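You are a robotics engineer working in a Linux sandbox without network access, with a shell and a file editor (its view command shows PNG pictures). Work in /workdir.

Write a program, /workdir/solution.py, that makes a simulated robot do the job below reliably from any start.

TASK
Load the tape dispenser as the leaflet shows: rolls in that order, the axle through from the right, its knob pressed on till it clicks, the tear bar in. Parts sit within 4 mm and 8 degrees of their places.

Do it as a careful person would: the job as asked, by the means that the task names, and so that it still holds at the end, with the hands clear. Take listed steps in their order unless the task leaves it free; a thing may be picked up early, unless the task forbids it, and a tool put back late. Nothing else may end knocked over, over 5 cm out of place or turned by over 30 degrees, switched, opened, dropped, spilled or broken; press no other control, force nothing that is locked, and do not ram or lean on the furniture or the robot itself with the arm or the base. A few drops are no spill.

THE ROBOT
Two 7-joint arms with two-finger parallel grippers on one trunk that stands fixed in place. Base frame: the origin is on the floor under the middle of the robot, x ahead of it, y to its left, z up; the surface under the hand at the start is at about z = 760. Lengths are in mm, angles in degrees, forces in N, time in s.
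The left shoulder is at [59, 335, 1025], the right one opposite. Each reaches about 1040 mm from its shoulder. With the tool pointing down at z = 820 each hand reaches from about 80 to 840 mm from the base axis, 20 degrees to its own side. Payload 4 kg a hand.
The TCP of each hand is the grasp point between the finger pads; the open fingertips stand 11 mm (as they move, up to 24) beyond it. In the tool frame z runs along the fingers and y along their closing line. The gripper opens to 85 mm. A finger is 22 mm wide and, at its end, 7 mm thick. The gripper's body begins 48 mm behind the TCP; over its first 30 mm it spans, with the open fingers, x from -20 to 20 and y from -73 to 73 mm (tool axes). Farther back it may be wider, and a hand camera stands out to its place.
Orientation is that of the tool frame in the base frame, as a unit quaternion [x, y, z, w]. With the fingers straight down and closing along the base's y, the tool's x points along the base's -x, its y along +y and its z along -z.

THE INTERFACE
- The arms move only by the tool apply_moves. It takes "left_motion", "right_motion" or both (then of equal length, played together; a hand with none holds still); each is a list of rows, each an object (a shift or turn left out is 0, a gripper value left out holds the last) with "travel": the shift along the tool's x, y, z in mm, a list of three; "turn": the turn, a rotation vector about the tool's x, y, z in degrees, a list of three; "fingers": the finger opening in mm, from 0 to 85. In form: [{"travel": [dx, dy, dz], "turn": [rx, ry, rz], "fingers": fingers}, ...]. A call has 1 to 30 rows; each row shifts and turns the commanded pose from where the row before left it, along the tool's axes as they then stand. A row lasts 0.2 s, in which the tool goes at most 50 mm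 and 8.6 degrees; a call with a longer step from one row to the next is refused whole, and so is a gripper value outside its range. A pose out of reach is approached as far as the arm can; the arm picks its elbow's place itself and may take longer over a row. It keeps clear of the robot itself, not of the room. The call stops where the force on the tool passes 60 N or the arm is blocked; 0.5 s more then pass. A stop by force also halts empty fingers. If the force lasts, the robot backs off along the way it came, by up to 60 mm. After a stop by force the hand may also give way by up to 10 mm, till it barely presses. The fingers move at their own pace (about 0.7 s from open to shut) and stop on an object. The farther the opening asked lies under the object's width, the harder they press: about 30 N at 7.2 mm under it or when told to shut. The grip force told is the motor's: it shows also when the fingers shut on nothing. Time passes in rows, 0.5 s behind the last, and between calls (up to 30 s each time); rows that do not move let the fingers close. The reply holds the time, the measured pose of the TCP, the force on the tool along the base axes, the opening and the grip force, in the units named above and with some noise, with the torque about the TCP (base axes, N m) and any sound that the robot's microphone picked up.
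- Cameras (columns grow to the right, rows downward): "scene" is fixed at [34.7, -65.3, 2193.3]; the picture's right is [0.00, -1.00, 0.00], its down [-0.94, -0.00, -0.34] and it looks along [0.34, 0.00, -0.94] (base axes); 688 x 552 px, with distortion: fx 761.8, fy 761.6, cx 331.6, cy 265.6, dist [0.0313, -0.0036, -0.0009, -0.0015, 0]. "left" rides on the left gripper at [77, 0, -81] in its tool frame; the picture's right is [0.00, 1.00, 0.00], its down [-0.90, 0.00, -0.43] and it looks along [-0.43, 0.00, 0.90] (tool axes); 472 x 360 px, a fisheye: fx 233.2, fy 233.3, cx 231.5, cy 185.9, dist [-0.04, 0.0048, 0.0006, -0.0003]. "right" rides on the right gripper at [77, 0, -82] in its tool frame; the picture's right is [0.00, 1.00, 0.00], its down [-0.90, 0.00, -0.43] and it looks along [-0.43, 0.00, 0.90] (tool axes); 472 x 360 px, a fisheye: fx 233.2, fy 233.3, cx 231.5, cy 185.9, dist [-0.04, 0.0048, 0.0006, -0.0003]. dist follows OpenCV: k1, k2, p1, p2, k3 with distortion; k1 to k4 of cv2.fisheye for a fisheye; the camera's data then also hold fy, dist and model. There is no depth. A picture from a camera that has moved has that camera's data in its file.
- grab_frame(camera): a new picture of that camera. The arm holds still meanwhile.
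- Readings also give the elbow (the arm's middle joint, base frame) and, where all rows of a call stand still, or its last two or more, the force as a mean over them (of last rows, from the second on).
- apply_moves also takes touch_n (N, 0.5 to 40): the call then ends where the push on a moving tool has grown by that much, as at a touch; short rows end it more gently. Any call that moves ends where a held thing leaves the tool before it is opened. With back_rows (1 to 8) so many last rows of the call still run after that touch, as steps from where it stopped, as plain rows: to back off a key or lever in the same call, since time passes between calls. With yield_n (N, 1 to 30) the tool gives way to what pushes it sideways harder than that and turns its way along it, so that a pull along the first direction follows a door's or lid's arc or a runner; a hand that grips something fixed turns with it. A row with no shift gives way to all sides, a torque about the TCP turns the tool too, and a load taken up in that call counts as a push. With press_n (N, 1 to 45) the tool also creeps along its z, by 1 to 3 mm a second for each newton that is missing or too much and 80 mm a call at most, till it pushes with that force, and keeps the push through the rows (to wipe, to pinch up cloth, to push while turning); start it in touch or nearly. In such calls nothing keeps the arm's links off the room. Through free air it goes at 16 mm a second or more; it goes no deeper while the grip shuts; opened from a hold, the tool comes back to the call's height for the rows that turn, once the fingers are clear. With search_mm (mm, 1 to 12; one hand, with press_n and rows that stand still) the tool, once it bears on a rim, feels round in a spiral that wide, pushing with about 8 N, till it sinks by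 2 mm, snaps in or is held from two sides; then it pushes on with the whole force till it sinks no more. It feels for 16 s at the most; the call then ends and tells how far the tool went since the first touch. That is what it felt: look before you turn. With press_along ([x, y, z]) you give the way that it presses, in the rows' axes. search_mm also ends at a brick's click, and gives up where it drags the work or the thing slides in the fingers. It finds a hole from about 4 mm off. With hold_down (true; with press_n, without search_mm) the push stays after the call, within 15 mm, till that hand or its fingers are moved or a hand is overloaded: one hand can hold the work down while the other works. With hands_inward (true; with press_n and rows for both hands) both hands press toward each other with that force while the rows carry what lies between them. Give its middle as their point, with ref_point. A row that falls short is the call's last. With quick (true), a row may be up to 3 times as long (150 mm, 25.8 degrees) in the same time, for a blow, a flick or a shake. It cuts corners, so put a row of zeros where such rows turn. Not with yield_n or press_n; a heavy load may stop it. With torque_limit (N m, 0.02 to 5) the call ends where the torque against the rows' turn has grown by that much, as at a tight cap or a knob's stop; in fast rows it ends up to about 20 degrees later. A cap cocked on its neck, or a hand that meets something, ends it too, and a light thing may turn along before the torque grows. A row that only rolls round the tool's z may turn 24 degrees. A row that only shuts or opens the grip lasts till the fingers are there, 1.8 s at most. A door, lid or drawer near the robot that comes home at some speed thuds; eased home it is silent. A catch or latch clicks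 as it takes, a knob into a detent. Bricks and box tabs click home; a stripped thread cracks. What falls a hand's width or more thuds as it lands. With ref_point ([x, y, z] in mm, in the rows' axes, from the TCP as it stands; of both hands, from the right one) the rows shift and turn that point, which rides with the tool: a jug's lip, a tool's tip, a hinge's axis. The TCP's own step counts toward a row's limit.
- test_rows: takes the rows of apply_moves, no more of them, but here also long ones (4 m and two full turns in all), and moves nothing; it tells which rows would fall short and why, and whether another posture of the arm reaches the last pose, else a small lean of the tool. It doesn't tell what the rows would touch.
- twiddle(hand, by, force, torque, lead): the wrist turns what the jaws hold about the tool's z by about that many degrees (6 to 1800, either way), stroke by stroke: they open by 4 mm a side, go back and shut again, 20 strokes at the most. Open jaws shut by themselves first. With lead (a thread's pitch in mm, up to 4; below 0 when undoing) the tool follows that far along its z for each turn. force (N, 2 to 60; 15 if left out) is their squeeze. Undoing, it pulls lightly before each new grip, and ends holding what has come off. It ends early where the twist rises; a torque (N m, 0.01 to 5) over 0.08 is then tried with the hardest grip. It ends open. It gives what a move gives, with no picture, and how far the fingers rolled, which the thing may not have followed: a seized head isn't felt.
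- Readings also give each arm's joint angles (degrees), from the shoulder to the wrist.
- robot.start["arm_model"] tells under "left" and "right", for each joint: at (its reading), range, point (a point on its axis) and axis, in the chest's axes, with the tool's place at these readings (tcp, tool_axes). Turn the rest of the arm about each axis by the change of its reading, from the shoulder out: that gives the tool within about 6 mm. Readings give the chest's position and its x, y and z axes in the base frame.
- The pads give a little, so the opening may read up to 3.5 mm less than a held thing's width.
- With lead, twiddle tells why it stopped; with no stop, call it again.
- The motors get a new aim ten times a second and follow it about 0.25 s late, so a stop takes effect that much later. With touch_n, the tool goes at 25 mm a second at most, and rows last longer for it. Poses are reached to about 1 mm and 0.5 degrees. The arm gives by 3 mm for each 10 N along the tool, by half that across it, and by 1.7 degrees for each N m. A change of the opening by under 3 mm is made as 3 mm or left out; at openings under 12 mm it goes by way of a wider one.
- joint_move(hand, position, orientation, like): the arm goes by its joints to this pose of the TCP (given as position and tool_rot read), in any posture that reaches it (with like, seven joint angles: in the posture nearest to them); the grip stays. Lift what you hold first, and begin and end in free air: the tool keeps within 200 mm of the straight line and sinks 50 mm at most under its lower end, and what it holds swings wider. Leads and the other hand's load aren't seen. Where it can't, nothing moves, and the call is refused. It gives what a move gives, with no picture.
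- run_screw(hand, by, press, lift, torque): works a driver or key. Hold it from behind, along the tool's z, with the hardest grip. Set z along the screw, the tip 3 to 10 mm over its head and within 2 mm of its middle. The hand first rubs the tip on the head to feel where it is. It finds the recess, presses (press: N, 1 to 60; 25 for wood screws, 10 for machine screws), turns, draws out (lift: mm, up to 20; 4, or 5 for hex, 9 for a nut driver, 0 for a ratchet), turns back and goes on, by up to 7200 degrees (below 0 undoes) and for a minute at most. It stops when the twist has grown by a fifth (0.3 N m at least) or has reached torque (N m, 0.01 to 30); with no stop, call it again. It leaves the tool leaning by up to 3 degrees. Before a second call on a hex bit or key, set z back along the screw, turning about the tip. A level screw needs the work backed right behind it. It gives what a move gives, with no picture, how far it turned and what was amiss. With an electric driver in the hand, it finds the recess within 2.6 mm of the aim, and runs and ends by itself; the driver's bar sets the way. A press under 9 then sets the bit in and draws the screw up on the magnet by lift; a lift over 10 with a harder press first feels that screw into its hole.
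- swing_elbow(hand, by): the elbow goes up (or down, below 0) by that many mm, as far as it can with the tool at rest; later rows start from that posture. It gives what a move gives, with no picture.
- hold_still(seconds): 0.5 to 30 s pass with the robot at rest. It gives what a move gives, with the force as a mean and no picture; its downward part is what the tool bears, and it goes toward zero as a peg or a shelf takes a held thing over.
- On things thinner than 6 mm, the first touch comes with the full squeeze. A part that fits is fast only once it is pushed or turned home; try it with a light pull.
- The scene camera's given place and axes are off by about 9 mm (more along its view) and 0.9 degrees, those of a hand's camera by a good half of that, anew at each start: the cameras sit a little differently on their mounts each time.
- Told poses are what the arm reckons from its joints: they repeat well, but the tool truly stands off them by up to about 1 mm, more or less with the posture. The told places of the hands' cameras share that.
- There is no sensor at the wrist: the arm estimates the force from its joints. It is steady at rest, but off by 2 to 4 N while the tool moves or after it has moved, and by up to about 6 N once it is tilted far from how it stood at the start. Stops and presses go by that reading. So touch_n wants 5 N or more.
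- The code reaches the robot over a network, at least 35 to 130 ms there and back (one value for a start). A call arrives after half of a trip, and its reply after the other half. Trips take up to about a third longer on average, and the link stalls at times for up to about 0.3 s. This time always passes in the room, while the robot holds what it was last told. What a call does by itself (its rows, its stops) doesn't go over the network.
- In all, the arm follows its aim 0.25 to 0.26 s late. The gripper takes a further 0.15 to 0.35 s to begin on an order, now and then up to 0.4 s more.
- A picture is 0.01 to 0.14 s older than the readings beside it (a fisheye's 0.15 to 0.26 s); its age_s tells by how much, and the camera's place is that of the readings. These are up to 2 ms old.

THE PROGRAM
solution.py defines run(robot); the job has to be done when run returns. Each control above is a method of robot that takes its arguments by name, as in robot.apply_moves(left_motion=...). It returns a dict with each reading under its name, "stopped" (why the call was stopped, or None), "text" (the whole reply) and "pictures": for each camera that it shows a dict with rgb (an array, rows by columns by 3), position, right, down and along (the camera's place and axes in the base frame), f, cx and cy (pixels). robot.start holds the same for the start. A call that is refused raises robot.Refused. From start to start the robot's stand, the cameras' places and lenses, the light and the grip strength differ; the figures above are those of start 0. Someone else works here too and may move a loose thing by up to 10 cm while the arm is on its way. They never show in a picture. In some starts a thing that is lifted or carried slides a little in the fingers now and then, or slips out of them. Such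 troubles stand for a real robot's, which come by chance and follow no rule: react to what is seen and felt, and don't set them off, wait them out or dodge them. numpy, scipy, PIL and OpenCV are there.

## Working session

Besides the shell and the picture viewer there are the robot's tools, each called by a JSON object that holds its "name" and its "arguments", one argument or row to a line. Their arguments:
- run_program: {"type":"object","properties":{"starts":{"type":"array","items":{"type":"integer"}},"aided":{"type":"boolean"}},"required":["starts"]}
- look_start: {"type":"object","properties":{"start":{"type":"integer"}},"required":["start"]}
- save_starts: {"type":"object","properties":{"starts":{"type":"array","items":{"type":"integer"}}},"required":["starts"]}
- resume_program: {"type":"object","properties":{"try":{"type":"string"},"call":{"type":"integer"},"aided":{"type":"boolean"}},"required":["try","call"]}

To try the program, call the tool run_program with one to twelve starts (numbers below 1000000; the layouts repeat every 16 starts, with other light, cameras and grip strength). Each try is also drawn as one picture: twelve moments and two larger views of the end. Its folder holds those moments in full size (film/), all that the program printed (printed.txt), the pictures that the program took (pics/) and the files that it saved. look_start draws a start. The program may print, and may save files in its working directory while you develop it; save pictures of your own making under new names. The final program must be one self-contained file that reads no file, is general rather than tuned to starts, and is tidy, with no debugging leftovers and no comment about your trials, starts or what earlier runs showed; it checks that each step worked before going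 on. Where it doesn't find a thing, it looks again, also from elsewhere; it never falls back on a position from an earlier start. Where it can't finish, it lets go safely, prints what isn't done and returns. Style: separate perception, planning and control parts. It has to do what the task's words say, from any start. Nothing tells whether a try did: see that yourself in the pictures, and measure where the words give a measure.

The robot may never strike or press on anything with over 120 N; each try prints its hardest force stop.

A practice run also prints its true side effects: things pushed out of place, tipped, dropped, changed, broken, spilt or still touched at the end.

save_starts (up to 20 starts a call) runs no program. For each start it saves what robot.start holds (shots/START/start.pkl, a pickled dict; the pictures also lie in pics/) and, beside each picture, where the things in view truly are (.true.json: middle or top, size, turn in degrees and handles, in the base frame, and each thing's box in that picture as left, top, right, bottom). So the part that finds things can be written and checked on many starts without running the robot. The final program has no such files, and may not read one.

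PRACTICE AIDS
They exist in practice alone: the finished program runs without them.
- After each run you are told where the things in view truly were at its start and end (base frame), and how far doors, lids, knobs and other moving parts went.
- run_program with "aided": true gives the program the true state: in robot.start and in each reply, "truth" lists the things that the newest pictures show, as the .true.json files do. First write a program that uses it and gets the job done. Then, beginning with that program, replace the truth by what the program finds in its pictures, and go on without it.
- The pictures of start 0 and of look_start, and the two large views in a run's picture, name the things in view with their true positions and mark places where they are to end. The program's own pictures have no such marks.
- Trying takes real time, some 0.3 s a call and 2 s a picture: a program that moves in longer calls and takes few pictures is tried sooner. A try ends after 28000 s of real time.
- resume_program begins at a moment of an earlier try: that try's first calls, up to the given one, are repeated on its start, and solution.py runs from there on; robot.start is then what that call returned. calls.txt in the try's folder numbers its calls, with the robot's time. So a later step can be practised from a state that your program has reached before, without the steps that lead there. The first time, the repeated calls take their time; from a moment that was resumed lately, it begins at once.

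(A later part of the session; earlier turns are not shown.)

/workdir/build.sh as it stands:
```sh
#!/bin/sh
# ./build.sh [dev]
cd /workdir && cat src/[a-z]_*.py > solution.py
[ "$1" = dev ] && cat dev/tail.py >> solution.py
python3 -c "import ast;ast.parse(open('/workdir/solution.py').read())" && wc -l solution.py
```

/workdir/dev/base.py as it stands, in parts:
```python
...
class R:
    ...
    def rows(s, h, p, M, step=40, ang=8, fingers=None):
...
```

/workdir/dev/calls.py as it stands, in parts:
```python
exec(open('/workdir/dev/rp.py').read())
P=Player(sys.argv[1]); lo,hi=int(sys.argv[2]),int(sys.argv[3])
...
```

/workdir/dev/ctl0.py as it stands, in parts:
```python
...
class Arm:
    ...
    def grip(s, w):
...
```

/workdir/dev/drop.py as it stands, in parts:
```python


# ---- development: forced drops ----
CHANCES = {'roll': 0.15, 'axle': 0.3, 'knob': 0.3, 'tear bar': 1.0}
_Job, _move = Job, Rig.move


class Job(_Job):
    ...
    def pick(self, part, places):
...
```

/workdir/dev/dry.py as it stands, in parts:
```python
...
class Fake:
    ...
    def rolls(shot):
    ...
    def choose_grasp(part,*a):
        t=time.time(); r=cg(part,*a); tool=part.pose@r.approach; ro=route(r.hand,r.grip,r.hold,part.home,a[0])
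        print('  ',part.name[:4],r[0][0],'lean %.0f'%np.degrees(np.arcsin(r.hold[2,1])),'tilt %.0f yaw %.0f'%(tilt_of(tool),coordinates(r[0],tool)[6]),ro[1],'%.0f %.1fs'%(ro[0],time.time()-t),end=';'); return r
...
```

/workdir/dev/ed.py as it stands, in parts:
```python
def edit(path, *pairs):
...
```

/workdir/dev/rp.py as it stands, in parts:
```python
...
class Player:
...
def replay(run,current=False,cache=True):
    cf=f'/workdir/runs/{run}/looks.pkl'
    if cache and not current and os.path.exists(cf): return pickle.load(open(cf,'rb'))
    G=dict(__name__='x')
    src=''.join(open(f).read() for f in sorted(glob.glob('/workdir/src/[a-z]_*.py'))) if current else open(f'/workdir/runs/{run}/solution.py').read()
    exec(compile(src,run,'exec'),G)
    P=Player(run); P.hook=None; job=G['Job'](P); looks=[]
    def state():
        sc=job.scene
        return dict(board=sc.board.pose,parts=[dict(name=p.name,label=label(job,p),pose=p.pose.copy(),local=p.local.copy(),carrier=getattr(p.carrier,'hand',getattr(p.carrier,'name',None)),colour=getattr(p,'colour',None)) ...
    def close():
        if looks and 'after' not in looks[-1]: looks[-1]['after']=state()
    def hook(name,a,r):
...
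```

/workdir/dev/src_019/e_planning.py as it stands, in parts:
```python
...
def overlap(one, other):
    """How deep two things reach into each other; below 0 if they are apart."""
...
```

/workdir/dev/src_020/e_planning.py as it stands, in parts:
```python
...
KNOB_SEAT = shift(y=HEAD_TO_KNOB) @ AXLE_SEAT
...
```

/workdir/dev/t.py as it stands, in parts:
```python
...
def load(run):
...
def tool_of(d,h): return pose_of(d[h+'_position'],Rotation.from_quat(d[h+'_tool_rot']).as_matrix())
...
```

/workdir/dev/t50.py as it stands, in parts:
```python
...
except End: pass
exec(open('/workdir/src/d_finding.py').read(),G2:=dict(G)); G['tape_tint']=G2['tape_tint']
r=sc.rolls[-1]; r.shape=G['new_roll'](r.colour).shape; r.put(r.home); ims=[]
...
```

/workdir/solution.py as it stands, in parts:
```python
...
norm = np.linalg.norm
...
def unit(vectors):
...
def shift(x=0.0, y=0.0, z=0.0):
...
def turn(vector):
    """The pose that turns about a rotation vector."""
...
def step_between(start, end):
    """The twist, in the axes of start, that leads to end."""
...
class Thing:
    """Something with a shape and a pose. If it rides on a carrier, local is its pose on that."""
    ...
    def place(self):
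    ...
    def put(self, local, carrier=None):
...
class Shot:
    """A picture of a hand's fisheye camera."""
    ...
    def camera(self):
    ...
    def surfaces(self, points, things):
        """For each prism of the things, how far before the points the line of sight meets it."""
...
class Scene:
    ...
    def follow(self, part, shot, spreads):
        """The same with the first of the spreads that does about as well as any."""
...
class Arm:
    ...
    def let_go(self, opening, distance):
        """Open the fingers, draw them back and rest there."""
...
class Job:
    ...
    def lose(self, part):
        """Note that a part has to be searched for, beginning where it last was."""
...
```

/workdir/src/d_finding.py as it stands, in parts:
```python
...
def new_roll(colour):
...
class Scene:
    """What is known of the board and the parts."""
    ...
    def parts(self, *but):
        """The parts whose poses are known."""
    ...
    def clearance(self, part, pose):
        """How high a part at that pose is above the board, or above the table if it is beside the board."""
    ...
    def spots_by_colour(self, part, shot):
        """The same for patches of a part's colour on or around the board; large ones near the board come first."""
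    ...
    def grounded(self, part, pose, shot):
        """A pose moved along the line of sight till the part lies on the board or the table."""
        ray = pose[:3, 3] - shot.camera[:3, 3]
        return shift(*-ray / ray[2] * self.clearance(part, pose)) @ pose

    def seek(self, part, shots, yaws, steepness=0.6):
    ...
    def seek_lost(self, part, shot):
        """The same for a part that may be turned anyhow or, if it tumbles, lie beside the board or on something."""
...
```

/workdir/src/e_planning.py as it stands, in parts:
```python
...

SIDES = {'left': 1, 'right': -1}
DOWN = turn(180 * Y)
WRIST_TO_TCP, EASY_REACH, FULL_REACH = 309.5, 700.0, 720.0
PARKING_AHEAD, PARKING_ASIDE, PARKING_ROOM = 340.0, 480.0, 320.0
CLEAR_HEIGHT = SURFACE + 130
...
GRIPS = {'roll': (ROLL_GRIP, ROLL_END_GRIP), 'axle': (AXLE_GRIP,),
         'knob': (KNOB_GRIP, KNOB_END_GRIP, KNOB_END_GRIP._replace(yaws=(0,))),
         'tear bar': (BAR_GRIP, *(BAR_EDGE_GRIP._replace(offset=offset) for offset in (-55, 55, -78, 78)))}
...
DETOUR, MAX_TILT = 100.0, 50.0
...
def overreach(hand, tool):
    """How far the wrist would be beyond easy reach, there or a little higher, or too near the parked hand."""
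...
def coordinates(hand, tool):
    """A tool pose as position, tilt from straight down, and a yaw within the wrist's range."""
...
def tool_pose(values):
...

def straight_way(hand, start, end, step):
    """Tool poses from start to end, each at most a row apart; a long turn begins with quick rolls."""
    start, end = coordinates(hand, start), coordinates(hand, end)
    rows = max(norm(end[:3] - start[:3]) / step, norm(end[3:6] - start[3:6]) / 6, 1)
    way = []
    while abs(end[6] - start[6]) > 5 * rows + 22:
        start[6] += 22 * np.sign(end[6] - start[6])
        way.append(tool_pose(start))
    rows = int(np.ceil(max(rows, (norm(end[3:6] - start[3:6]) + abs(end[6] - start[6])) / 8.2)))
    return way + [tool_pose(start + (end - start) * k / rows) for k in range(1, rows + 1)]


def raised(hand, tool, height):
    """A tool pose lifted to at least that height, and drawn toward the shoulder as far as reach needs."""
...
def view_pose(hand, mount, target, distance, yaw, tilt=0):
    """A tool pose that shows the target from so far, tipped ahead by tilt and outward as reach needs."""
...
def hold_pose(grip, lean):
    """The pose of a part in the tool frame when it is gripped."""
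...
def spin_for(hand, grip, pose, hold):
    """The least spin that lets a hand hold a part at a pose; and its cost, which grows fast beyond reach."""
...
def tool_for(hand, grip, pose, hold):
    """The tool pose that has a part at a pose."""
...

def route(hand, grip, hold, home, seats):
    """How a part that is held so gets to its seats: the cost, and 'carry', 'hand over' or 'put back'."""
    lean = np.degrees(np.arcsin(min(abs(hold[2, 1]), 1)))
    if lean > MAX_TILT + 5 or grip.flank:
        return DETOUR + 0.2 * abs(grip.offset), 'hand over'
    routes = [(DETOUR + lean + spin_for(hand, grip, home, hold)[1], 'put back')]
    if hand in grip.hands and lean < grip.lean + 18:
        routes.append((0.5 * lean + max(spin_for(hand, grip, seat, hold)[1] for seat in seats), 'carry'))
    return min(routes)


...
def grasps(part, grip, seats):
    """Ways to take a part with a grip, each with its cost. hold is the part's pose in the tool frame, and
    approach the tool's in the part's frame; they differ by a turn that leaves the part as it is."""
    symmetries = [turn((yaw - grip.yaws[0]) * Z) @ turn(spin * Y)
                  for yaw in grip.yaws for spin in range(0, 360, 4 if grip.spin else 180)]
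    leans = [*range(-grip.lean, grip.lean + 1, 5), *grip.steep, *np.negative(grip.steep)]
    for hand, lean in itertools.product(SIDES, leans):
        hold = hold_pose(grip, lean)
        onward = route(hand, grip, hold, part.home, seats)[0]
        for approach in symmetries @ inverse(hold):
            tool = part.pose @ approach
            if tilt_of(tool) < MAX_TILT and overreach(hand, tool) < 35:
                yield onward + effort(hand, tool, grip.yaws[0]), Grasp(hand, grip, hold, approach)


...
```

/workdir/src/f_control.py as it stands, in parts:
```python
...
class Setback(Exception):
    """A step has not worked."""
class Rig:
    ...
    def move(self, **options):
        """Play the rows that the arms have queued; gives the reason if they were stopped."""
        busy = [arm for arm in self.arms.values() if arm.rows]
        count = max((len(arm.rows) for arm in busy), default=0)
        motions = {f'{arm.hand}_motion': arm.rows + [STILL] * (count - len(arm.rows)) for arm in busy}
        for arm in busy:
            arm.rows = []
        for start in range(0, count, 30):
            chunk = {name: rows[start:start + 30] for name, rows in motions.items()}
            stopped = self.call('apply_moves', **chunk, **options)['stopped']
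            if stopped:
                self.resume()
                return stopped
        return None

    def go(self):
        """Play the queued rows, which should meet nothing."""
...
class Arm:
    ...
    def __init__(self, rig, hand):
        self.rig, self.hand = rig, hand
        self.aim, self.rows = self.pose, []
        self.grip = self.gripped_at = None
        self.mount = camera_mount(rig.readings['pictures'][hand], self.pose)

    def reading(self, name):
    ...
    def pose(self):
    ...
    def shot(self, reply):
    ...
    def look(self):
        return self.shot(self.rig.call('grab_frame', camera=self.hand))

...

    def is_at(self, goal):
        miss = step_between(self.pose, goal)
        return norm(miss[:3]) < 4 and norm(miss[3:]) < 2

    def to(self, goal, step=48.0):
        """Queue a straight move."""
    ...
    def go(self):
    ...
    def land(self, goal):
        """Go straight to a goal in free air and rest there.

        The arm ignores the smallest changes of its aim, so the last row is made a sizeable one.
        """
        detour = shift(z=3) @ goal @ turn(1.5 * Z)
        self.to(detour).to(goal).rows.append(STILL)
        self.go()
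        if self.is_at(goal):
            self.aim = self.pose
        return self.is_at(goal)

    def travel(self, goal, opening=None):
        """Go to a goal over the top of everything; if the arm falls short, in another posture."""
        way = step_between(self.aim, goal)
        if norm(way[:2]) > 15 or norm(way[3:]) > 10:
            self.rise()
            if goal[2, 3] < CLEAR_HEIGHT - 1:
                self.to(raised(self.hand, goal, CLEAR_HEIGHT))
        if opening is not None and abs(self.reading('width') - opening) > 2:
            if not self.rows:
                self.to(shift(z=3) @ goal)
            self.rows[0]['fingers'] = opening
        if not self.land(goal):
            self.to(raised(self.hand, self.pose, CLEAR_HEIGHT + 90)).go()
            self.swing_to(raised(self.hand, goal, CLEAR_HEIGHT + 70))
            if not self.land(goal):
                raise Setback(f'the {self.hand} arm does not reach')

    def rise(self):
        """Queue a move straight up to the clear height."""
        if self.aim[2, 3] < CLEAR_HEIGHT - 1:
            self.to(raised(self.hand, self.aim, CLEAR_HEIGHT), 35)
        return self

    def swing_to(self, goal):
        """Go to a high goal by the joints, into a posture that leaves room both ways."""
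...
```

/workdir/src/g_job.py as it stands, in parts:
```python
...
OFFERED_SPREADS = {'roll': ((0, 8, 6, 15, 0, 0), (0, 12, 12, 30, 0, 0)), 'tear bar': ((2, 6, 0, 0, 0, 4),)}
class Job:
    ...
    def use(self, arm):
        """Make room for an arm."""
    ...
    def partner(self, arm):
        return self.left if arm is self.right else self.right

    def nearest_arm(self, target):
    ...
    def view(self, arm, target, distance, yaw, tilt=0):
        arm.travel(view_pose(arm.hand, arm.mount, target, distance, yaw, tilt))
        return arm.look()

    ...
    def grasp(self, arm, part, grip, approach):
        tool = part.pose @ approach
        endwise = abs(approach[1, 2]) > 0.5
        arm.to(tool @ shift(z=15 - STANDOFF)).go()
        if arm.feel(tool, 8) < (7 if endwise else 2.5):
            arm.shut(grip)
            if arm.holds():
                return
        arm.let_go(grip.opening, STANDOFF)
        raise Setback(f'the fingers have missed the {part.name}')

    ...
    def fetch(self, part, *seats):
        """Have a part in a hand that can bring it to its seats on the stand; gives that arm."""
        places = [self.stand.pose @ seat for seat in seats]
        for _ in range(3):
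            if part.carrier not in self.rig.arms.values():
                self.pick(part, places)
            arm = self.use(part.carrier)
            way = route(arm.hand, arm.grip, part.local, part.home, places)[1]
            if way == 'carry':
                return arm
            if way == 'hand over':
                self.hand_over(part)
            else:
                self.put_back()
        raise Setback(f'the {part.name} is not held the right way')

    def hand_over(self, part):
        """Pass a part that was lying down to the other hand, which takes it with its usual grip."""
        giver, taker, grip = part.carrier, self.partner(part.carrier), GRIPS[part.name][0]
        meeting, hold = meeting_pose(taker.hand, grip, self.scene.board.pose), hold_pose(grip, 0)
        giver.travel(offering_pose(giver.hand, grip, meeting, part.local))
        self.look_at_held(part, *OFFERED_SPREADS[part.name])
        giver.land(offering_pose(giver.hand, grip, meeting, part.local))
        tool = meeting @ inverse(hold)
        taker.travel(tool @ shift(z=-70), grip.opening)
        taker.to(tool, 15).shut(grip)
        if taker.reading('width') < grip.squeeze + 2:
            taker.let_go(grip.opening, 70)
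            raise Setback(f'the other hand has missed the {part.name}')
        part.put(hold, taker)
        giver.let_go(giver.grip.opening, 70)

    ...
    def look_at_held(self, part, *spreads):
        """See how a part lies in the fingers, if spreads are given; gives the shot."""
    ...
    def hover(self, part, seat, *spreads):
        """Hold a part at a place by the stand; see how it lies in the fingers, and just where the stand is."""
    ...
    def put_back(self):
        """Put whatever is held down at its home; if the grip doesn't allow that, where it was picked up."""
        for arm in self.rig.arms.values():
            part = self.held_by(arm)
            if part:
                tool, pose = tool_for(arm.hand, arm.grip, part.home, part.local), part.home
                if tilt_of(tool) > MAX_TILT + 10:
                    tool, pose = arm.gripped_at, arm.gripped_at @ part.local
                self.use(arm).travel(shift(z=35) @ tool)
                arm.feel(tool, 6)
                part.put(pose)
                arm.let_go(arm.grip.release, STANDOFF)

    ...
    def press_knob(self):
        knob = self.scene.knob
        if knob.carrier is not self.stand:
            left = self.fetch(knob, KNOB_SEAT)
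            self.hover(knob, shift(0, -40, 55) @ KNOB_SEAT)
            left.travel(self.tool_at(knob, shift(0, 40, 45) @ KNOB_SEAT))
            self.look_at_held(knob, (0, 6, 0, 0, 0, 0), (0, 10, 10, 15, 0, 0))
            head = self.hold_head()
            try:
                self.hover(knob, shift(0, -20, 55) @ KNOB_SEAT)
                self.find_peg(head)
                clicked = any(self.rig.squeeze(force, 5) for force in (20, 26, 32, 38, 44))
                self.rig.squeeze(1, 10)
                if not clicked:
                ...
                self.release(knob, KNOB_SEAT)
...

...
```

View /workdir/view/a.png

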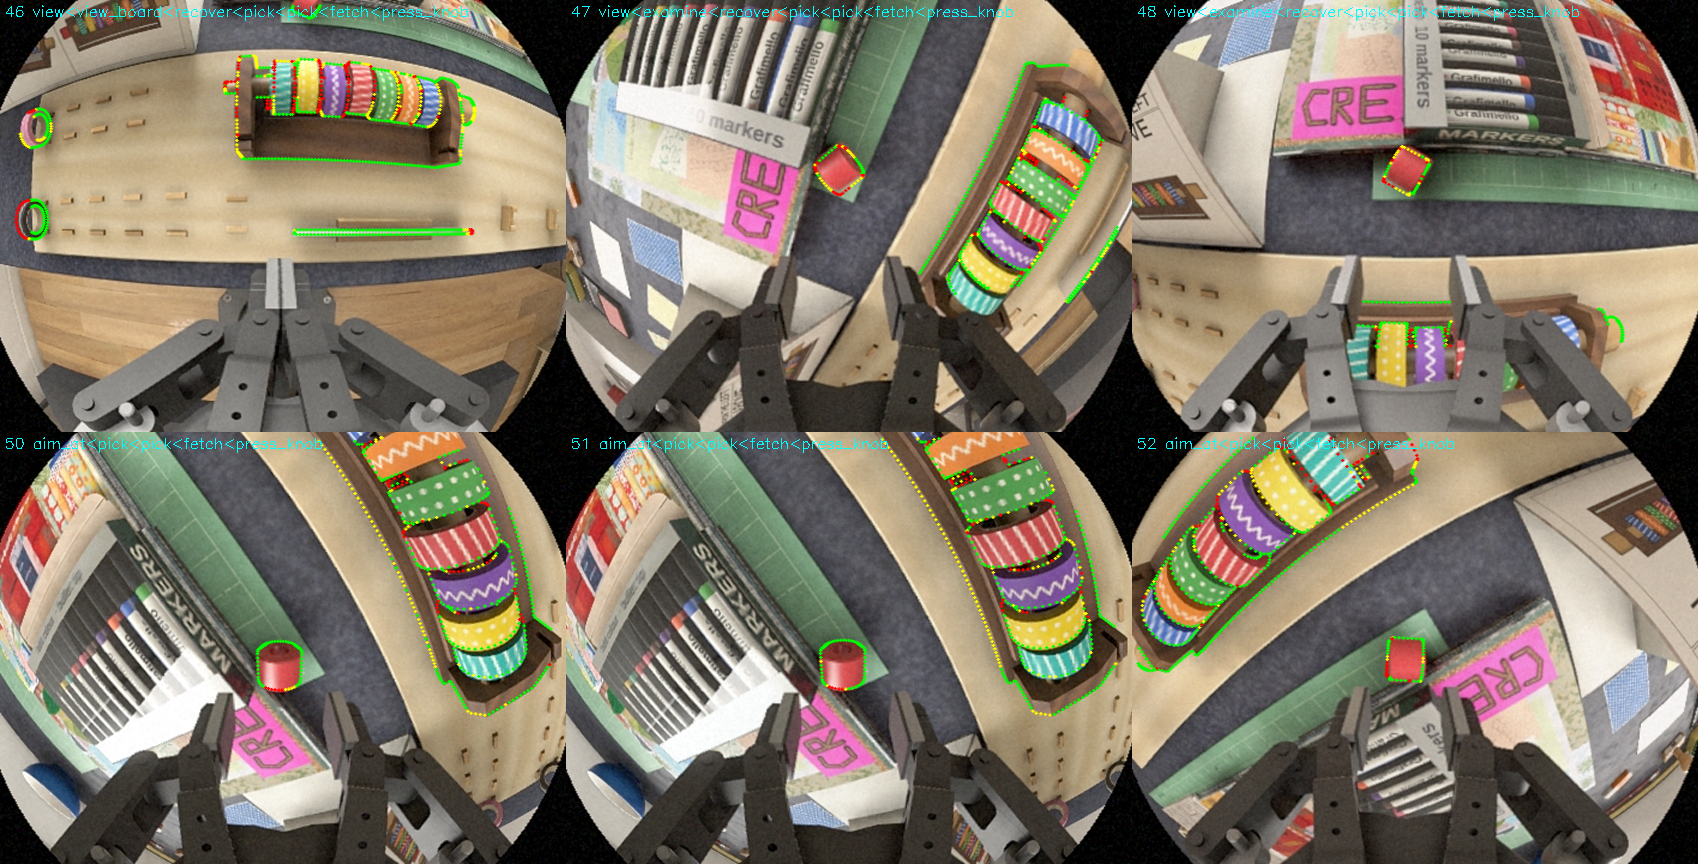

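```bash
cd /workdir && python3 - <<'E'
exec(open('/workdir/dev/ed.py').read())
edit('f_control.py',("""    def is_at(self, goal):
        miss = step_between(self.pose, goal)
        return norm(miss[:3]) < 4 and norm(miss[3:]) < 2
""","""    def is_at(self, goal, slack=4.0):
        miss = step_between(self.pose, goal)
        return norm(miss[:3]) < slack and norm(miss[3:]) < slack / 2
"""),(("""        if self.is_at(goal):
            self.aim = self.pose
""","""    def rise(self):"""),"""        if self.is_at(goal):
            self.aim = self.pose

    def approach(self, goal, opening):
        \"\"\"Go to a goal over the top of everything.\"\"\"
        way = step_between(self.aim, goal)
        if norm(way[:2]) > 15 or norm(way[3:]) > 10:
            self.rise()
            if goal[2, 3] < CLEAR_HEIGHT - 1:
                self.to(raised(self.hand, goal, CLEAR_HEIGHT))
        if opening is not None and abs(self.reading('width') - opening) > 2:
            if not self.rows:
                self.to(shift(z=3) @ goal)
            self.rows[0]['fingers'] = opening
        self.land(goal)

    def travel(self, goal, opening=None, slack=4.0):
        \"\"\"The same; if the arm falls short by more than slack, once more from another posture.\"\"\"
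        self.approach(goal, opening)
        if not self.is_at(goal, slack):
            self.to(raised(self.hand, self.pose, CLEAR_HEIGHT + 90)).go()
            self.swing_to(raised(self.hand, straightened(self.hand, goal), CLEAR_HEIGHT + 70))
            self.approach(goal, opening)
        if not self.is_at(goal, slack):
            raise Setback(f'the {self.hand} arm does not reach')

"""))
edit('e_planning.py',("""def straight_way(""","""def straightened(hand, tool):
    \"\"\"A tool pose with its tilt taken out.\"\"\"
    return tool_pose(coordinates(hand, tool) * (1, 1, 1, 0, 0, 0, 1))


def straight_way("""))
edit('d_finding.py',("""        \"\"\"A pose moved along the line of sight till the part lies on the board or the table.\"\"\"
        ray = pose[:3, 3] - shot.camera[:3, 3]
        return shift(*-ray / ray[2] * self.clearance(part, pose)) @ pose
""","""        \"\"\"A pose moved along the line of sight till the part lies on another part, the board or the table.\"\"\"
        ray = unit(pose[:3, 3] - shot.camera[:3, 3])
        ahead = max(ahead[0] for *_, ahead in shot.surfaces(pose[None, :3, 3], self.parts(part)))
        bearer = max(pose[2, 3] - ahead * ray[2] - self.board.place[2], 0)
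        return shift(*-ray / ray[2] * (self.clearance(part, pose) - bearer)) @ pose
"""))
edit('g_job.py',("""        arm.travel(view_pose(arm.hand, arm.mount, target, distance, yaw, tilt))
""","""        arm.travel(view_pose(arm.hand, arm.mount, target, distance, yaw, tilt), slack=25)
"""),("(7 if endwise else 2.5)","(12 if endwise else 2.5)"),
("""            self.hover(knob, shift(0, -40, 55) @ KNOB_SEAT)
""",""))
E
cat dev/ed.py; sed -n '/def land/,/def rise/p' src/f_control.py; ./build.sh
cat > dev/t54.py <<'E'
exec(open('/workdir/dev/rp.py').read())
run,n,name=sys.argv[1],int(sys.argv[2]),sys.argv[3]
P=Player(run); G=dict(__name__='x'); exec(open(f'/workdir/runs/{run}/solution.py').read(),G)
calls=P.calls; P.calls=calls[:n]; P.hook=None; job=G['Job'](P)
try: job.run()
except End: pass
old=job.scene; sc=Scene(); sc.board.pose=old.board.pose; sc.leaflet.pose=old.leaflet.pose
for k in ('stand','axle','knob','bar'): getattr(sc,k).put(getattr(old,k).pose); getattr(sc,k).home=getattr(old,k).home
for r in old.rolls: sc.rolls.append(new_roll(r.colour)); sc.rolls[-1].put(r.pose)
k=0; part=getattr(sc,name)
for nm,a,r in calls[n-1:]:
    if nm=='apply_moves': last=r
    if nm=='grab_frame' and k<int(sys.argv[4]):
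        h=a['camera']; k+=1
        s=Shot(r['pictures'][h],Thing('c',[],job.rig.arms[h].mount.pose),tool_of(last,h),last[h+'_width'])
        part.put(None); t=time.time(); q,pose=sc.seek_lost(part,s)
        print(run,k,'%.2f'%q,None if pose is None else (pose[:3,3].round(),pose[:3,1].round(2)),[p[:2,3].round().tolist() for p in sc.spots_by_colour(part,s)],'%.1fs'%(time.time()-t),flush=True)
E
python3 - <<'E'
import pickle
for run in ('022_start0','022_start4'):
    st,calls=pickle.load(open(f'/workdir/runs/{run}/rec.pkl','rb'))
    print(run,[i+1 for i,c in enumerate(calls) if any(r.get('fingers')==70 for m in c[1].values() if isinstance(m,list) for r in m if isinstance(r,dict))])
E
```

```text
def edit(path, *pairs):
    s=open('/workdir/src/'+path).read()
    for old,new in pairs:
        if isinstance(old,tuple):
            a=s.index(old[0]); b=s.index(old[1],a) if old[1] else len(s); s=s[:a]+new+s[b:]
        else:
            assert s.count(old)==1,(old,s.count(old)); s=s.replace(old,new)
    open('/workdir/src/'+path,'w').write(s)
    def land(self, goal):
        """Go straight to a goal in free air and rest there.

        The arm ignores the smallest changes of its aim, so the last row is made a sizeable one.
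        """
        detour = shift(z=3) @ goal @ turn(1.5 * Z)
        self.to(detour).to(goal).rows.append(STILL)
        self.go()
        if self.is_at(goal):
            self.aim = self.pose

    def approach(self, goal, opening):
        """Go to a goal over the top of everything."""
        way = step_between(self.aim, goal)
        if norm(way[:2]) > 15 or norm(way[3:]) > 10:
            self.rise()
            if goal[2, 3] < CLEAR_HEIGHT - 1:
                self.to(raised(self.hand, goal, CLEAR_HEIGHT))
        if opening is not None and abs(self.reading('width') - opening) > 2:
            if not self.rows:
                self.to(shift(z=3) @ goal)
            self.rows[0]['fingers'] = opening
        self.land(goal)

    def travel(self, goal, opening=None, slack=4.0):
        """The same; if the arm falls short by more than slack, once more from another posture."""
        self.approach(goal, opening)
        if not self.is_at(goal, slack):
            self.to(raised(self.hand, self.pose, CLEAR_HEIGHT + 90)).go()
            self.swing_to(raised(self.hand, straightened(self.hand, goal), CLEAR_HEIGHT + 70))
            self.approach(goal, opening)
        if not self.is_at(goal, slack):
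            raise Setback(f'the {self.hand} arm does not reach')

    def rise(self):
1970 solution.py
022_start0 [94, 153]
022_start4 [118, 151]
```

```bash
cd /workdir && (timeout 560 python3 dev/t54.py 022_start0 154 knob 8 > /tmp/a.txt 2>&1 & timeout 560 python3 dev/t54.py 022_start4 152 knob 8 > /tmp/b.txt 2>&1; wait); cat /tmp/a.txt /tmp/b.txt
```

```text
roll 6: DROPPED at row 7
the knob: DROPPED at row 6
022_start0 1 0.67 (array([621., -43., 841.]), array([-0.01,  1.  ,  0.04])) [[652.0, -42.0], [631.0, -122.0]] 1.5s
022_start0 2 0.80 (array([624., -49., 837.]), array([-0.01, -0.99, -0.12])) [[655.0, -84.0], [633.0, -142.0]] 1.6s
022_start0 3 0.82 (array([622., -39., 839.]), array([0.09, 0.99, 0.04])) [[648.0, 12.0], [631.0, -94.0]] 1.8s
022_start0 4 0.74 (array([599., -46., 789.]), array([-0.88, -0.01,  0.48])) [[604.0, -48.0], [617.0, -128.0]] 1.7s
022_start0 5 0.81 (array([620., -44., 842.]), array([-0.01,  1.  ,  0.01])) [[630.0, -68.0], [625.0, -138.0]] 1.3s
022_start0 6 0.00 None [] 0.1s
022_start0 7 0.00 None [] 0.2s
022_start0 8 0.35 (array([ 602., -124.,  847.]), array([-0.99, -0.11, -0.06])) [[630.0, -72.0]] 0.9s
the axle: DROPPED at row 2
the knob: DROPPED at row 5
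022_start4 1 0.31 (array([709., -49., 847.]), array([-0.4 ,  0.11,  0.91])) [[730.0, -72.0], [720.0, 296.0]] 1.3s
022_start4 2 0.39 (array([711., -38., 838.]), array([-0.01, -0.06,  1.  ])) [[730.0, -92.0]] 0.8s
022_start4 3 0.32 (array([708., -66., 846.]), array([-0.99, -0.03, -0.11])) [[732.0, -40.0]] 0.8s
022_start4 4 0.00 None [] 0.2s
022_start4 5 0.32 (array([705., -86., 848.]), array([ 0.39, -0.52,  0.76])) [[731.0, -20.0]] 0.8s
022_start4 6 0.00 None [] 0.2s
022_start4 7 0.69 (array([ 941., -220.,  792.]), array([-0.61, -0.2 ,  0.76])) [[716.0, -72.0], [722.0, 294.0], [947.0, -230.0]] 2.7s
022_start4 8 0.42 (array([ 936., -244.,  798.]), array([ 0.03,  0.99, -0.17])) [[952.0, -312.0], [945.0, -230.0]] 2.4s
```

```bash
cd /workdir && cat > dev/spare.py <<'E'


# ---- development: knock a spare roll over ----
def _knock(job):
    if not job.tested:
        roll = [r for r in job.scene.rolls if r not in job.order][int(job.rng.integers(2)) - 1]
        job.pick(roll, [roll.home])
        arm = roll.carrier
        arm.go()
        arm.travel(shift(*(job.rng.uniform(-15, 15) + 600 - roll.home[0, 3] * 0 - 600 + (30 if roll.home[0, 3] < job.scene.board.place[0] else -40), -10, 0)) @ arm.gripped_at @ shift(z=-25) @ turn(35 * Y))
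        arm.let_go(70, 55)
        job.lose(roll)
        job.dropped = True


CHANCES['roll'] = 0
_steps = Job.steps
Job.steps = lambda job: _steps(job)[:2] + [('knock', lambda: _knock(job))] + _steps(job)[-1:]
E
./build.sh && cat dev/drop.py dev/spare.py dev/tail.py >> solution.py
```

```text
1970 solution.py
```

{"name": "run_program", "arguments": {
  "starts": [0,1,2,4]
}}

```text
start 0: the program ran to its end; ended at 165 s after 73 calls; force stops 0; side effects: none; picture: runs/023_start0/film.png
truly, at the start (base frame, mm): teal tape roll middle [623.0, 144.0, 794.0], turned 0.0 degrees; yellow tape roll middle [513.0, 48.0, 794.0], turned 0.0 degrees; purple tape roll middle [513.0, 96.0, 794.0], turned 0.0 degrees; red tape roll middle [513.0, 192.0, 794.0], turned 0.0 degrees; green tape roll middle [623.0, 96.0, 794.0], turned 0.0 degrees; orange tape roll middle [513.0, 144.0, 794.0], turned 0.0 degrees; blue tape roll middle [623.0, 192.0, 794.0], turned 0.0 degrees; wooden axle middle [513.0, -390.0, 796.0], turned 0.0 degrees; tear bar middle [500.0, -150.0, 783.0], turned -90.0 degrees; red axle knob middle [514.0, -10.0, 785.0], turned 180.0 degrees; black tape roll middle [513.0, 240.0, 794.0], turned 0.0 degrees; pink tape roll middle [623.0, 240.0, 794.0], turned 0.0 degrees; tape project board middle [575.0, -130.0, 776.0], turned -90.0 degrees; tape stand middle [607.0, -110.0, 799.0], turned -90.0 degrees; tape dispenser leaflet middle [782.0, 250.0, 893.0], turned -90.0 degrees; green marker middle [775.0, -140.0, 789.0], turned -179.0 degrees
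truly, at the end (base frame, mm): teal tape roll middle [623.0, 144.0, 794.0], turned 0.0 degrees; yellow tape roll middle [513.0, 48.0, 794.0], turned 0.0 degrees; purple tape roll middle [513.0, 96.0, 794.0], turned 0.0 degrees; red tape roll middle [513.0, 192.0, 794.0], turned 0.0 degrees; green tape roll middle [623.0, 96.0, 794.0], turned 0.0 degrees; orange tape roll middle [513.0, 144.0, 794.0], turned 0.0 degrees; blue tape roll middle [623.0, 192.0, 794.0], turned 0.0 degrees; wooden axle middle [513.0, -390.0, 796.0], turned 0.0 degrees; tear bar middle [500.0, -150.0, 783.0], turned -90.0 degrees; red axle knob middle [514.0, -10.0, 785.0], turned 180.0 degrees; black tape roll middle [513.0, 240.0, 794.0], turned 0.0 degrees; pink tape roll middle [624.0, 239.0, 794.0], turned -179.0 degrees
The dispenser is loaded.

start 1: the program ran to its end; ended at 161 s after 69 calls; force stops 0; side effects: none; picture: runs/023_start1/film.png
truly, at the start (base frame, mm): teal tape roll middle [574.0, 194.0, 794.0], turned 0.0 degrees; yellow tape roll middle [463.0, 98.0, 794.0], turned 0.0 degrees; purple tape roll middle [464.0, 146.0, 794.0], turned 0.0 degrees; red tape roll middle [464.0, 242.0, 794.0], turned 0.0 degrees; green tape roll middle [574.0, 146.0, 794.0], turned 0.0 degrees; orange tape roll middle [464.0, 194.0, 794.0], turned 0.0 degrees; blue tape roll middle [574.0, 242.0, 794.0], turned 0.0 degrees; wooden axle middle [463.0, -340.0, 796.0], turned 0.0 degrees; tear bar middle [450.0, -100.0, 783.0], turned -90.0 degrees; red axle knob middle [464.0, 40.0, 785.0], turned 180.0 degrees; black tape roll middle [464.0, 290.0, 794.0], turned 0.0 degrees; pink tape roll middle [574.0, 290.0, 794.0], turned 0.0 degrees; tape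 dispenser leaflet middle [732.0, 300.0, 893.0], turned -90.0 degrees; tape stand middle [557.0, -60.0, 799.0], turned -90.0 degrees; tape project board middle [525.0, -80.0, 776.0], turned -90.0 degrees; green marker middle [725.0, -90.0, 789.0], turned -179.0 degrees
truly, at the end (base frame, mm): teal tape roll middle [574.0, 194.0, 794.0], turned 0.0 degrees; yellow tape roll middle [463.0, 98.0, 794.0], turned 0.0 degrees; purple tape roll middle [464.0, 146.0, 794.0], turned 0.0 degrees; red tape roll middle [464.0, 242.0, 794.0], turned 0.0 degrees; green tape roll middle [574.0, 146.0, 794.0], turned 0.0 degrees; orange tape roll middle [464.0, 194.0, 794.0], turned 0.0 degrees; blue tape roll middle [574.0, 242.0, 794.0], turned 0.0 degrees; wooden axle middle [463.0, -340.0, 796.0], turned 0.0 degrees; tear bar middle [450.0, -100.0, 783.0], turned -90.0 degrees; red axle knob middle [464.0, 40.0, 785.0], turned 180.0 degrees; black tape roll middle [464.0, 290.0, 794.0], turned 0.0 degrees; pink tape roll middle [577.0, 291.0, 794.0], turned 1.0 degrees
The dispenser is loaded.

start 2: the program ran to its end; ended at 161 s after 69 calls; force stops 0; side effects: none; picture: runs/023_start2/film.png
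truly, at the start (base frame, mm): teal tape roll middle [723.0, 44.0, 794.0], turned 0.0 degrees; yellow tape roll middle [613.0, -52.0, 794.0], turned 0.0 degrees; purple tape roll middle [613.0, -4.0, 794.0], turned 0.0 degrees; red tape roll middle [613.0, 92.0, 794.0], turned 0.0 degrees; green tape roll middle [723.0, -4.0, 794.0], turned 0.0 degrees; orange tape roll middle [613.0, 44.0, 794.0], turned 0.0 degrees; blue tape roll middle [723.0, 92.0, 794.0], turned 0.0 degrees; wooden axle middle [613.0, -491.0, 796.0], turned 0.0 degrees; tear bar middle [600.0, -250.0, 783.0], turned -90.0 degrees; red axle knob middle [614.0, -110.0, 785.0], turned 180.0 degrees; black tape roll middle [614.0, 140.0, 794.0], turned 0.0 degrees; pink tape roll middle [724.0, 140.0, 794.0], turned 0.0 degrees; tape project board middle [675.0, -230.0, 776.0], turned -90.0 degrees; tape stand middle [707.0, -210.0, 799.0], turned -90.0 degrees; tape dispenser leaflet middle [882.0, 150.0, 893.0], turned -90.0 degrees
truly, at the end (base frame, mm): teal tape roll middle [724.0, 44.0, 794.0], turned 0.0 degrees; yellow tape roll middle [614.0, -52.0, 794.0], turned 0.0 degrees; purple tape roll middle [614.0, -4.0, 794.0], turned 0.0 degrees; red tape roll middle [614.0, 92.0, 794.0], turned 0.0 degrees; green tape roll middle [724.0, -4.0, 794.0], turned 0.0 degrees; orange tape roll middle [614.0, 44.0, 794.0], turned 0.0 degrees; blue tape roll middle [724.0, 92.0, 794.0], turned 0.0 degrees; wooden axle middle [613.0, -491.0, 796.0], turned 0.0 degrees; tear bar middle [600.0, -250.0, 783.0], turned -90.0 degrees; red axle knob middle [614.0, -110.0, 785.0], turned 180.0 degrees
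The dispenser is loaded.

start 4: the program ran to its end; ended at 317 s after 146 calls; force stops 0; side effects: roll black is still touched; picture: runs/023_start4/film.png
truly, at the start (base frame, mm): teal tape roll middle [724.0, 194.0, 794.0], turned 0.0 degrees; yellow tape roll middle [613.0, 98.0, 794.0], turned 0.0 degrees; purple tape roll middle [614.0, 146.0, 794.0], turned 0.0 degrees; red tape roll middle [614.0, 242.0, 794.0], turned 0.0 degrees; green tape roll middle [724.0, 146.0, 794.0], turned 0.0 degrees; orange tape roll middle [614.0, 194.0, 794.0], turned 0.0 degrees; blue tape roll middle [724.0, 242.0, 794.0], turned 0.0 degrees; wooden axle middle [613.0, -341.0, 796.0], turned 0.0 degrees; tear bar middle [600.0, -100.0, 783.0], turned -90.0 degrees; red axle knob middle [614.0, 40.0, 785.0], turned 180.0 degrees; tape project board middle [675.0, -80.0, 776.0], turned -90.0 degrees; tape stand middle [707.0, -60.0, 799.0], turned -90.0 degrees; black tape roll middle [614.0, 290.0, 794.0], turned 0.0 degrees; pink tape roll middle [724.0, 290.0, 794.0], turned 0.0 degrees; green marker middle [875.0, -90.0, 789.0], turned -179.0 degrees; blue marker middle [893.0, -89.0, 790.0], turned 0.0 degrees
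truly, at the end (base frame, mm): teal tape roll middle [723.0, 194.0, 794.0], turned 0.0 degrees; yellow tape roll middle [613.0, 98.0, 794.0], turned 0.0 degrees; purple tape roll middle [613.0, 146.0, 794.0], turned 0.0 degrees; red tape roll middle [613.0, 241.0, 794.0], turned -3.0 degrees; green tape roll middle [723.0, 146.0, 794.0], turned 0.0 degrees; orange tape roll middle [613.0, 194.0, 794.0], turned 0.0 degrees; blue tape roll middle [723.0, 242.0, 794.0], turned 0.0 degrees; wooden axle middle [613.0, -341.0, 796.0], turned 0.0 degrees; tear bar middle [600.0, -100.0, 783.0], turned -90.0 degrees; red axle knob middle [614.0, 40.0, 785.0], turned 180.0 degrees; black tape roll middle [602.0, 271.0, 852.0], turned 0.0 degrees; pink tape roll middle [723.0, 290.0, 794.0], turned 0.0 degrees; tape dispenser leaflet middle [882.0, 300.0, 893.0], turned -90.0 degrees; tape stand middle [707.0, -60.0, 799.0], turned -90.0 degrees; tape project board middle [675.0, -80.0, 776.0], turned -90.0 degrees
the spare rolls: the roll is not seen in the fingers
the spare rolls: the roll is not seen in the fingers
the spare rolls: the roll is not seen in the fingers
the spare rolls: the right arm does not reach
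the spare rolls: the right arm does not reach
the spare rolls: the right arm does not reach
the spare rolls: the right arm does not reach
the spare rolls: the right arm does not reach
the spare rolls: the right arm does not reach
the spare rolls: the right arm does not reach
letting go: the right arm does not reach
letting go: the right arm does not reach
letting go: the right arm does not reach
letting go: the right arm does not reach
letting go: the right arm does not reach
letting go: the right arm does not reach
letting go: the right arm does not reach
letting go: the right arm does not reach
letting go: the right arm does not reach
letting go: the right arm does not reach
Not done: the spare rolls
```

```bash
cd /workdir && python3 dev/calls.py 023_start4 46 84 | cut -c1-200
```

```text
46 look left
47 apply {} ('l', 14, [645, 261, 890, 0, 0, 0, 250], 69.9, [26, 50, 42, 68, -32, 73, -56]) 
48 look left
49 apply {} ('l', 11, [665, 283, 850, 3, 5, 0, 126], 60.1, [-9, 60, -39, 56, 36, 80, 30]) 
50 look left
51 apply {} ('l', 4, [668, 273, 850, 11, 7, 0, 128], 60.1, [-2, 62, -35, 48, 38, 88, 27]) 
52 look left
53 apply {} ('l', 1, [668, 274, 835, 13, 8, 0, 127], 60.1, [-1, 64, -34, 48, 39, 87, 27]) 
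54 apply {'touch_n': 8} ('l', 9, [662, 282, 795, 13, 8, 0, 127], 60.1, [-2, 66, -34, 53, 41, 82, 25]) 
55 apply {} ('l', 1, [662, 282, 796, 12, 8, 0, 127], 44.9, [-2, 66, -34, 52, 41, 83, 25]) 
56 apply {} ('l', 23, [670, 10, 930, -44, -17, 0, 6], 44.9, [-22, 69, -78, 82, 52, 37, 126]) 
57 look left
58 apply {} ('l', 3, [671, 11, 932, -44, -16, 0, 6], 44.9, [-22, 70, -79, 81, 52, 38, 127]) 
59 look left
60 apply {} ('l', 3, [670, 12, 931, -44, -17, 0, 6], 44.9, [-22, 69, -78, 82, 52, 37, 126]) 
61 look left
62 apply {} ('l', 22, [660, 281, 829, 12, 8, 0, 127], 44.9, [0, 62, -29, 51, 35, 84, 28]) 
63 apply {'touch_n': 6} ('l', 7, [662, 282, 796, 13, 8, 0, 127], 44.9, [0, 64, -28, 53, 35, 81, 27]) 
64 apply {} ('l', 4, [669, 271, 849, 12, 8, 0, 127], 54.0, [2, 62, -28, 46, 34, 88, 29]) 
65 apply {} ('l', 13, [593, 290, 911, 0, -20, 0, 180], 54.0, [-2, 27, -10, 103, 14, 31, -17]) 
66 look left
67 apply {} ('l', 12, [658, 284, 850, 0, -1, 0, 71], 60.1, [-18, 60, -55, 67, 48, 74, 76]) 
68 look left
69 apply {} ('l', 1, [661, 287, 836, 0, 0, 0, 71], 60.1, [-18, 62, -55, 66, 48, 74, 77]) 
70 apply {'touch_n': 8} ('l', 9, [659, 287, 796, 0, 1, 0, 71], 60.1, [-18, 65, -54, 68, 51, 71, 75]) 
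71 apply {} ('l', 1, [660, 286, 798, 0, 1, 0, 71], 45.2, [-18, 65, -54, 67, 50, 71, 75]) 
72 apply {} ('l', 19, [674, 11, 931, -45, 0, 0, 180], 45.2, [0, 55, -22, 61, -31, 60, 3]) 
73 look left
74 apply {} ('l', 3, [675, 13, 933, -45, 0, 0, 180], 45.2, [0, 55, -21, 60, -31, 61, 2]) 
75 apply {} ('r', 18, [675, -61, 980, 45, 0, 0, 90], 60.5, [12, 50, 18, 60, -60, 80, -75]) 
76 apply {} ('r', 6, [674, -12, 931, 45, 0, 0, 90], 45.6, [16, 53, 16, 62, -61, 73, -74]) 
77 apply {} ('l', 5, [675, 62, 983, -45, 0, 0, 180], 60.5, [-4, 51, -21, 58, -30, 69, 2]) 
78 apply {} ('l', 12, [340, 480, 1000, 0, 0, 0, 180], 60.5, [-32, 5, -4, 110, 0, 65, 28]) 
79 apply {} ('r', 13, [596, 273, 858, 0, -25, 0, 89], 45.6, [57, 80, 60, 2, -39, 85, -145]) 
80 apply {} ('r', 4, [553, 214, 994, 0, -25, 0, 89], 45.6, [72, 59, 62, 38, -35, 79, -130]) 
81 joint {} ('r', 0, [507, 174, 960, 0, 0, 0, 90], 45.6, [52, 59, 16, 26, -14, 96, -134]) 
82 apply {} ('r', 8, [595, 271, 865, 1, -24, 0, 89], 45.6, [56, 79, 29, 2, -9, 84, -145]) 
83 apply {} ('r', 3, [595, 271, 865, 0, -24, 0, 89], 45.6, [57, 78, 28, 4, -9, 83, -145]) 
84 apply {} ('r', 4, [554, 212, 1001, 1, -24, 0, 88], 45.6, [64, 54, 29, 36, -6, 76, -140]) 
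```

```bash
cd /workdir && python3 - <<'E'
exec(open('/workdir/dev/ed.py').read())
edit('e_planning.py',("""def route(hand, grip, hold, home, seats):
    \"\"\"How a part that is held so gets to its seats: the cost, and 'carry', 'hand over' or 'put back'.\"\"\"
    lean = np.degrees(np.arcsin(min(abs(hold[2, 1]), 1)))
    if lean > MAX_TILT + 5 or grip.flank:
        return DETOUR + 0.2 * abs(grip.offset), 'hand over'
    routes = [(DETOUR + lean + spin_for(hand, grip, home, hold)[1], 'put back')]
    if hand in grip.hands and lean < grip.lean + 18:
        routes.append((0.5 * lean + max(spin_for(hand, grip, seat, hold)[1] for seat in seats), 'carry'))
    return min(routes)
""","""def route(hand, part, grip, hold, seats):
    \"\"\"How a part that is held so gets to its seats: the cost, and 'carry', 'hand over' or 'put back'.\"\"\"
    def carrying(hand, grip, hold):
        return max(spin_for(hand, grip, seat, hold)[1] for seat in seats)

    lean, usual = np.degrees(np.arcsin(min(abs(hold[2, 1]), 1))), GRIPS[part.name][0]
    if lean > MAX_TILT + 5 or grip.flank:
        return DETOUR + 0.2 * abs(grip.offset) + carrying(OTHER[hand], usual, hold_pose(usual, 0)), 'hand over'
    routes = [(DETOUR + lean + spin_for(hand, grip, part.home, hold)[1], 'put back')]
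    if hand in grip.hands and lean < grip.lean + 18:
        routes.append((0.5 * lean + carrying(hand, grip, hold), 'carry'))
    return min(routes)


def resting_place(hand, part, grip, board, others):
    \"\"\"Where to put a held part down: at its home or, if that is out of reach, at a free place on the board.\"\"\"
    lane = [board @ shift(0, y, part.height) for y in range(-350, 351, 25)]
    free = [pose for pose in lane if all(overlap(Thing('part', part.shape, pose), other) < -12 for other in others)]
    places = [part.home, *sorted(free, key=lambda pose: norm(pose[:3, 3] - part.home[:3, 3]))]
    return min(places, key=lambda pose: max(overreach(hand, tool_for(hand, grip, pose, part.local)), STRETCH))
"""),("onward = route(hand, grip, hold, part.home, seats)[0]","onward = route(hand, part, grip, hold, seats)[0]"),
("overreach(hand, tool) < 35:","overreach(hand, tool) < STRETCH:"),
("WRIST_TO_TCP, EASY_REACH, FULL_REACH = 309.5, 700.0, 720.0","WRIST_TO_TCP, EASY_REACH, FULL_REACH, STRETCH = 309.5, 700.0, 720.0, 35.0"),
("SIDES = {'left': 1, 'right': -1}\n","SIDES = {'left': 1, 'right': -1}\nOTHER = {'left': 'right', 'right': 'left'}\n"))
edit('g_job.py',("route(arm.hand, arm.grip, part.local, part.home, places)","route(arm.hand, part, arm.grip, part.local, places)"),
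("        return self.left if arm is self.right else self.right\n","        return self.rig.arms[OTHER[arm.hand]]\n"),
("""        self.look_at_held(part, *OFFERED_SPREADS[part.name])
""","""        self.scene.follow(part, self.look_at_held(part), OFFERED_SPREADS[part.name])
"""),
("""        \"\"\"Put whatever is held down at its home; if the grip doesn't allow that, where it was picked up.\"\"\"
""","""        \"\"\"Put whatever is held down as it rested at first; if the grip doesn't allow that, as it was picked up.\"\"\"
"""),
("""                tool, pose = tool_for(arm.hand, arm.grip, part.home, part.local), part.home
""","""                pose = resting_place(arm.hand, part, arm.grip, self.scene.board.pose, self.scene.parts(part))
                tool = tool_for(arm.hand, arm.grip, pose, part.local)
"""),("self.use(arm).travel(shift(z=35) @ tool)","self.use(arm).travel(shift(z=35) @ tool, slack=15)"))
s=open('dev/dry.py').read().replace("route(r.hand,r.grip,r.hold,part.home,a[0])","route(r.hand,part,r.grip,r.hold,a[0])"); open('dev/dry.py','w').write(s)
s=open('dev/drop.py').read()
s=s.replace("CHANCES = {'roll': 0.15, 'axle': 0.3, 'knob': 0.3, 'tear bar': 1.0}","CHANCES = {'roll': 0.2, 'axle': 0.6, 'knob': 0.8, 'tear bar': 0.3}")
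open('dev/drop.py','w').write(s)
E
./build.sh; timeout 500 python3 dev/dry.py 2>&1 | grep -v lean; ./build.sh && cat dev/drop.py dev/tail.py >> solution.py
```

```text
1983 solution.py
0 261 119 {'left': [694.0, 63.0, 318.0], 'right': [691.0, 42.0, 297.0]} 209
1 256 119 {'left': [698.0, 99.0, 318.0], 'right': [611.0, 57.0, 297.0]} 209
2 262 119 {'left': [699.0, 127.0, 312.0], 'right': [703.0, 51.0, 297.0]} 209
4 260 119 {'left': [701.0, 96.0, 303.0], 'right': [697.0, 63.0, 297.0]} 209
1983 solution.py
```

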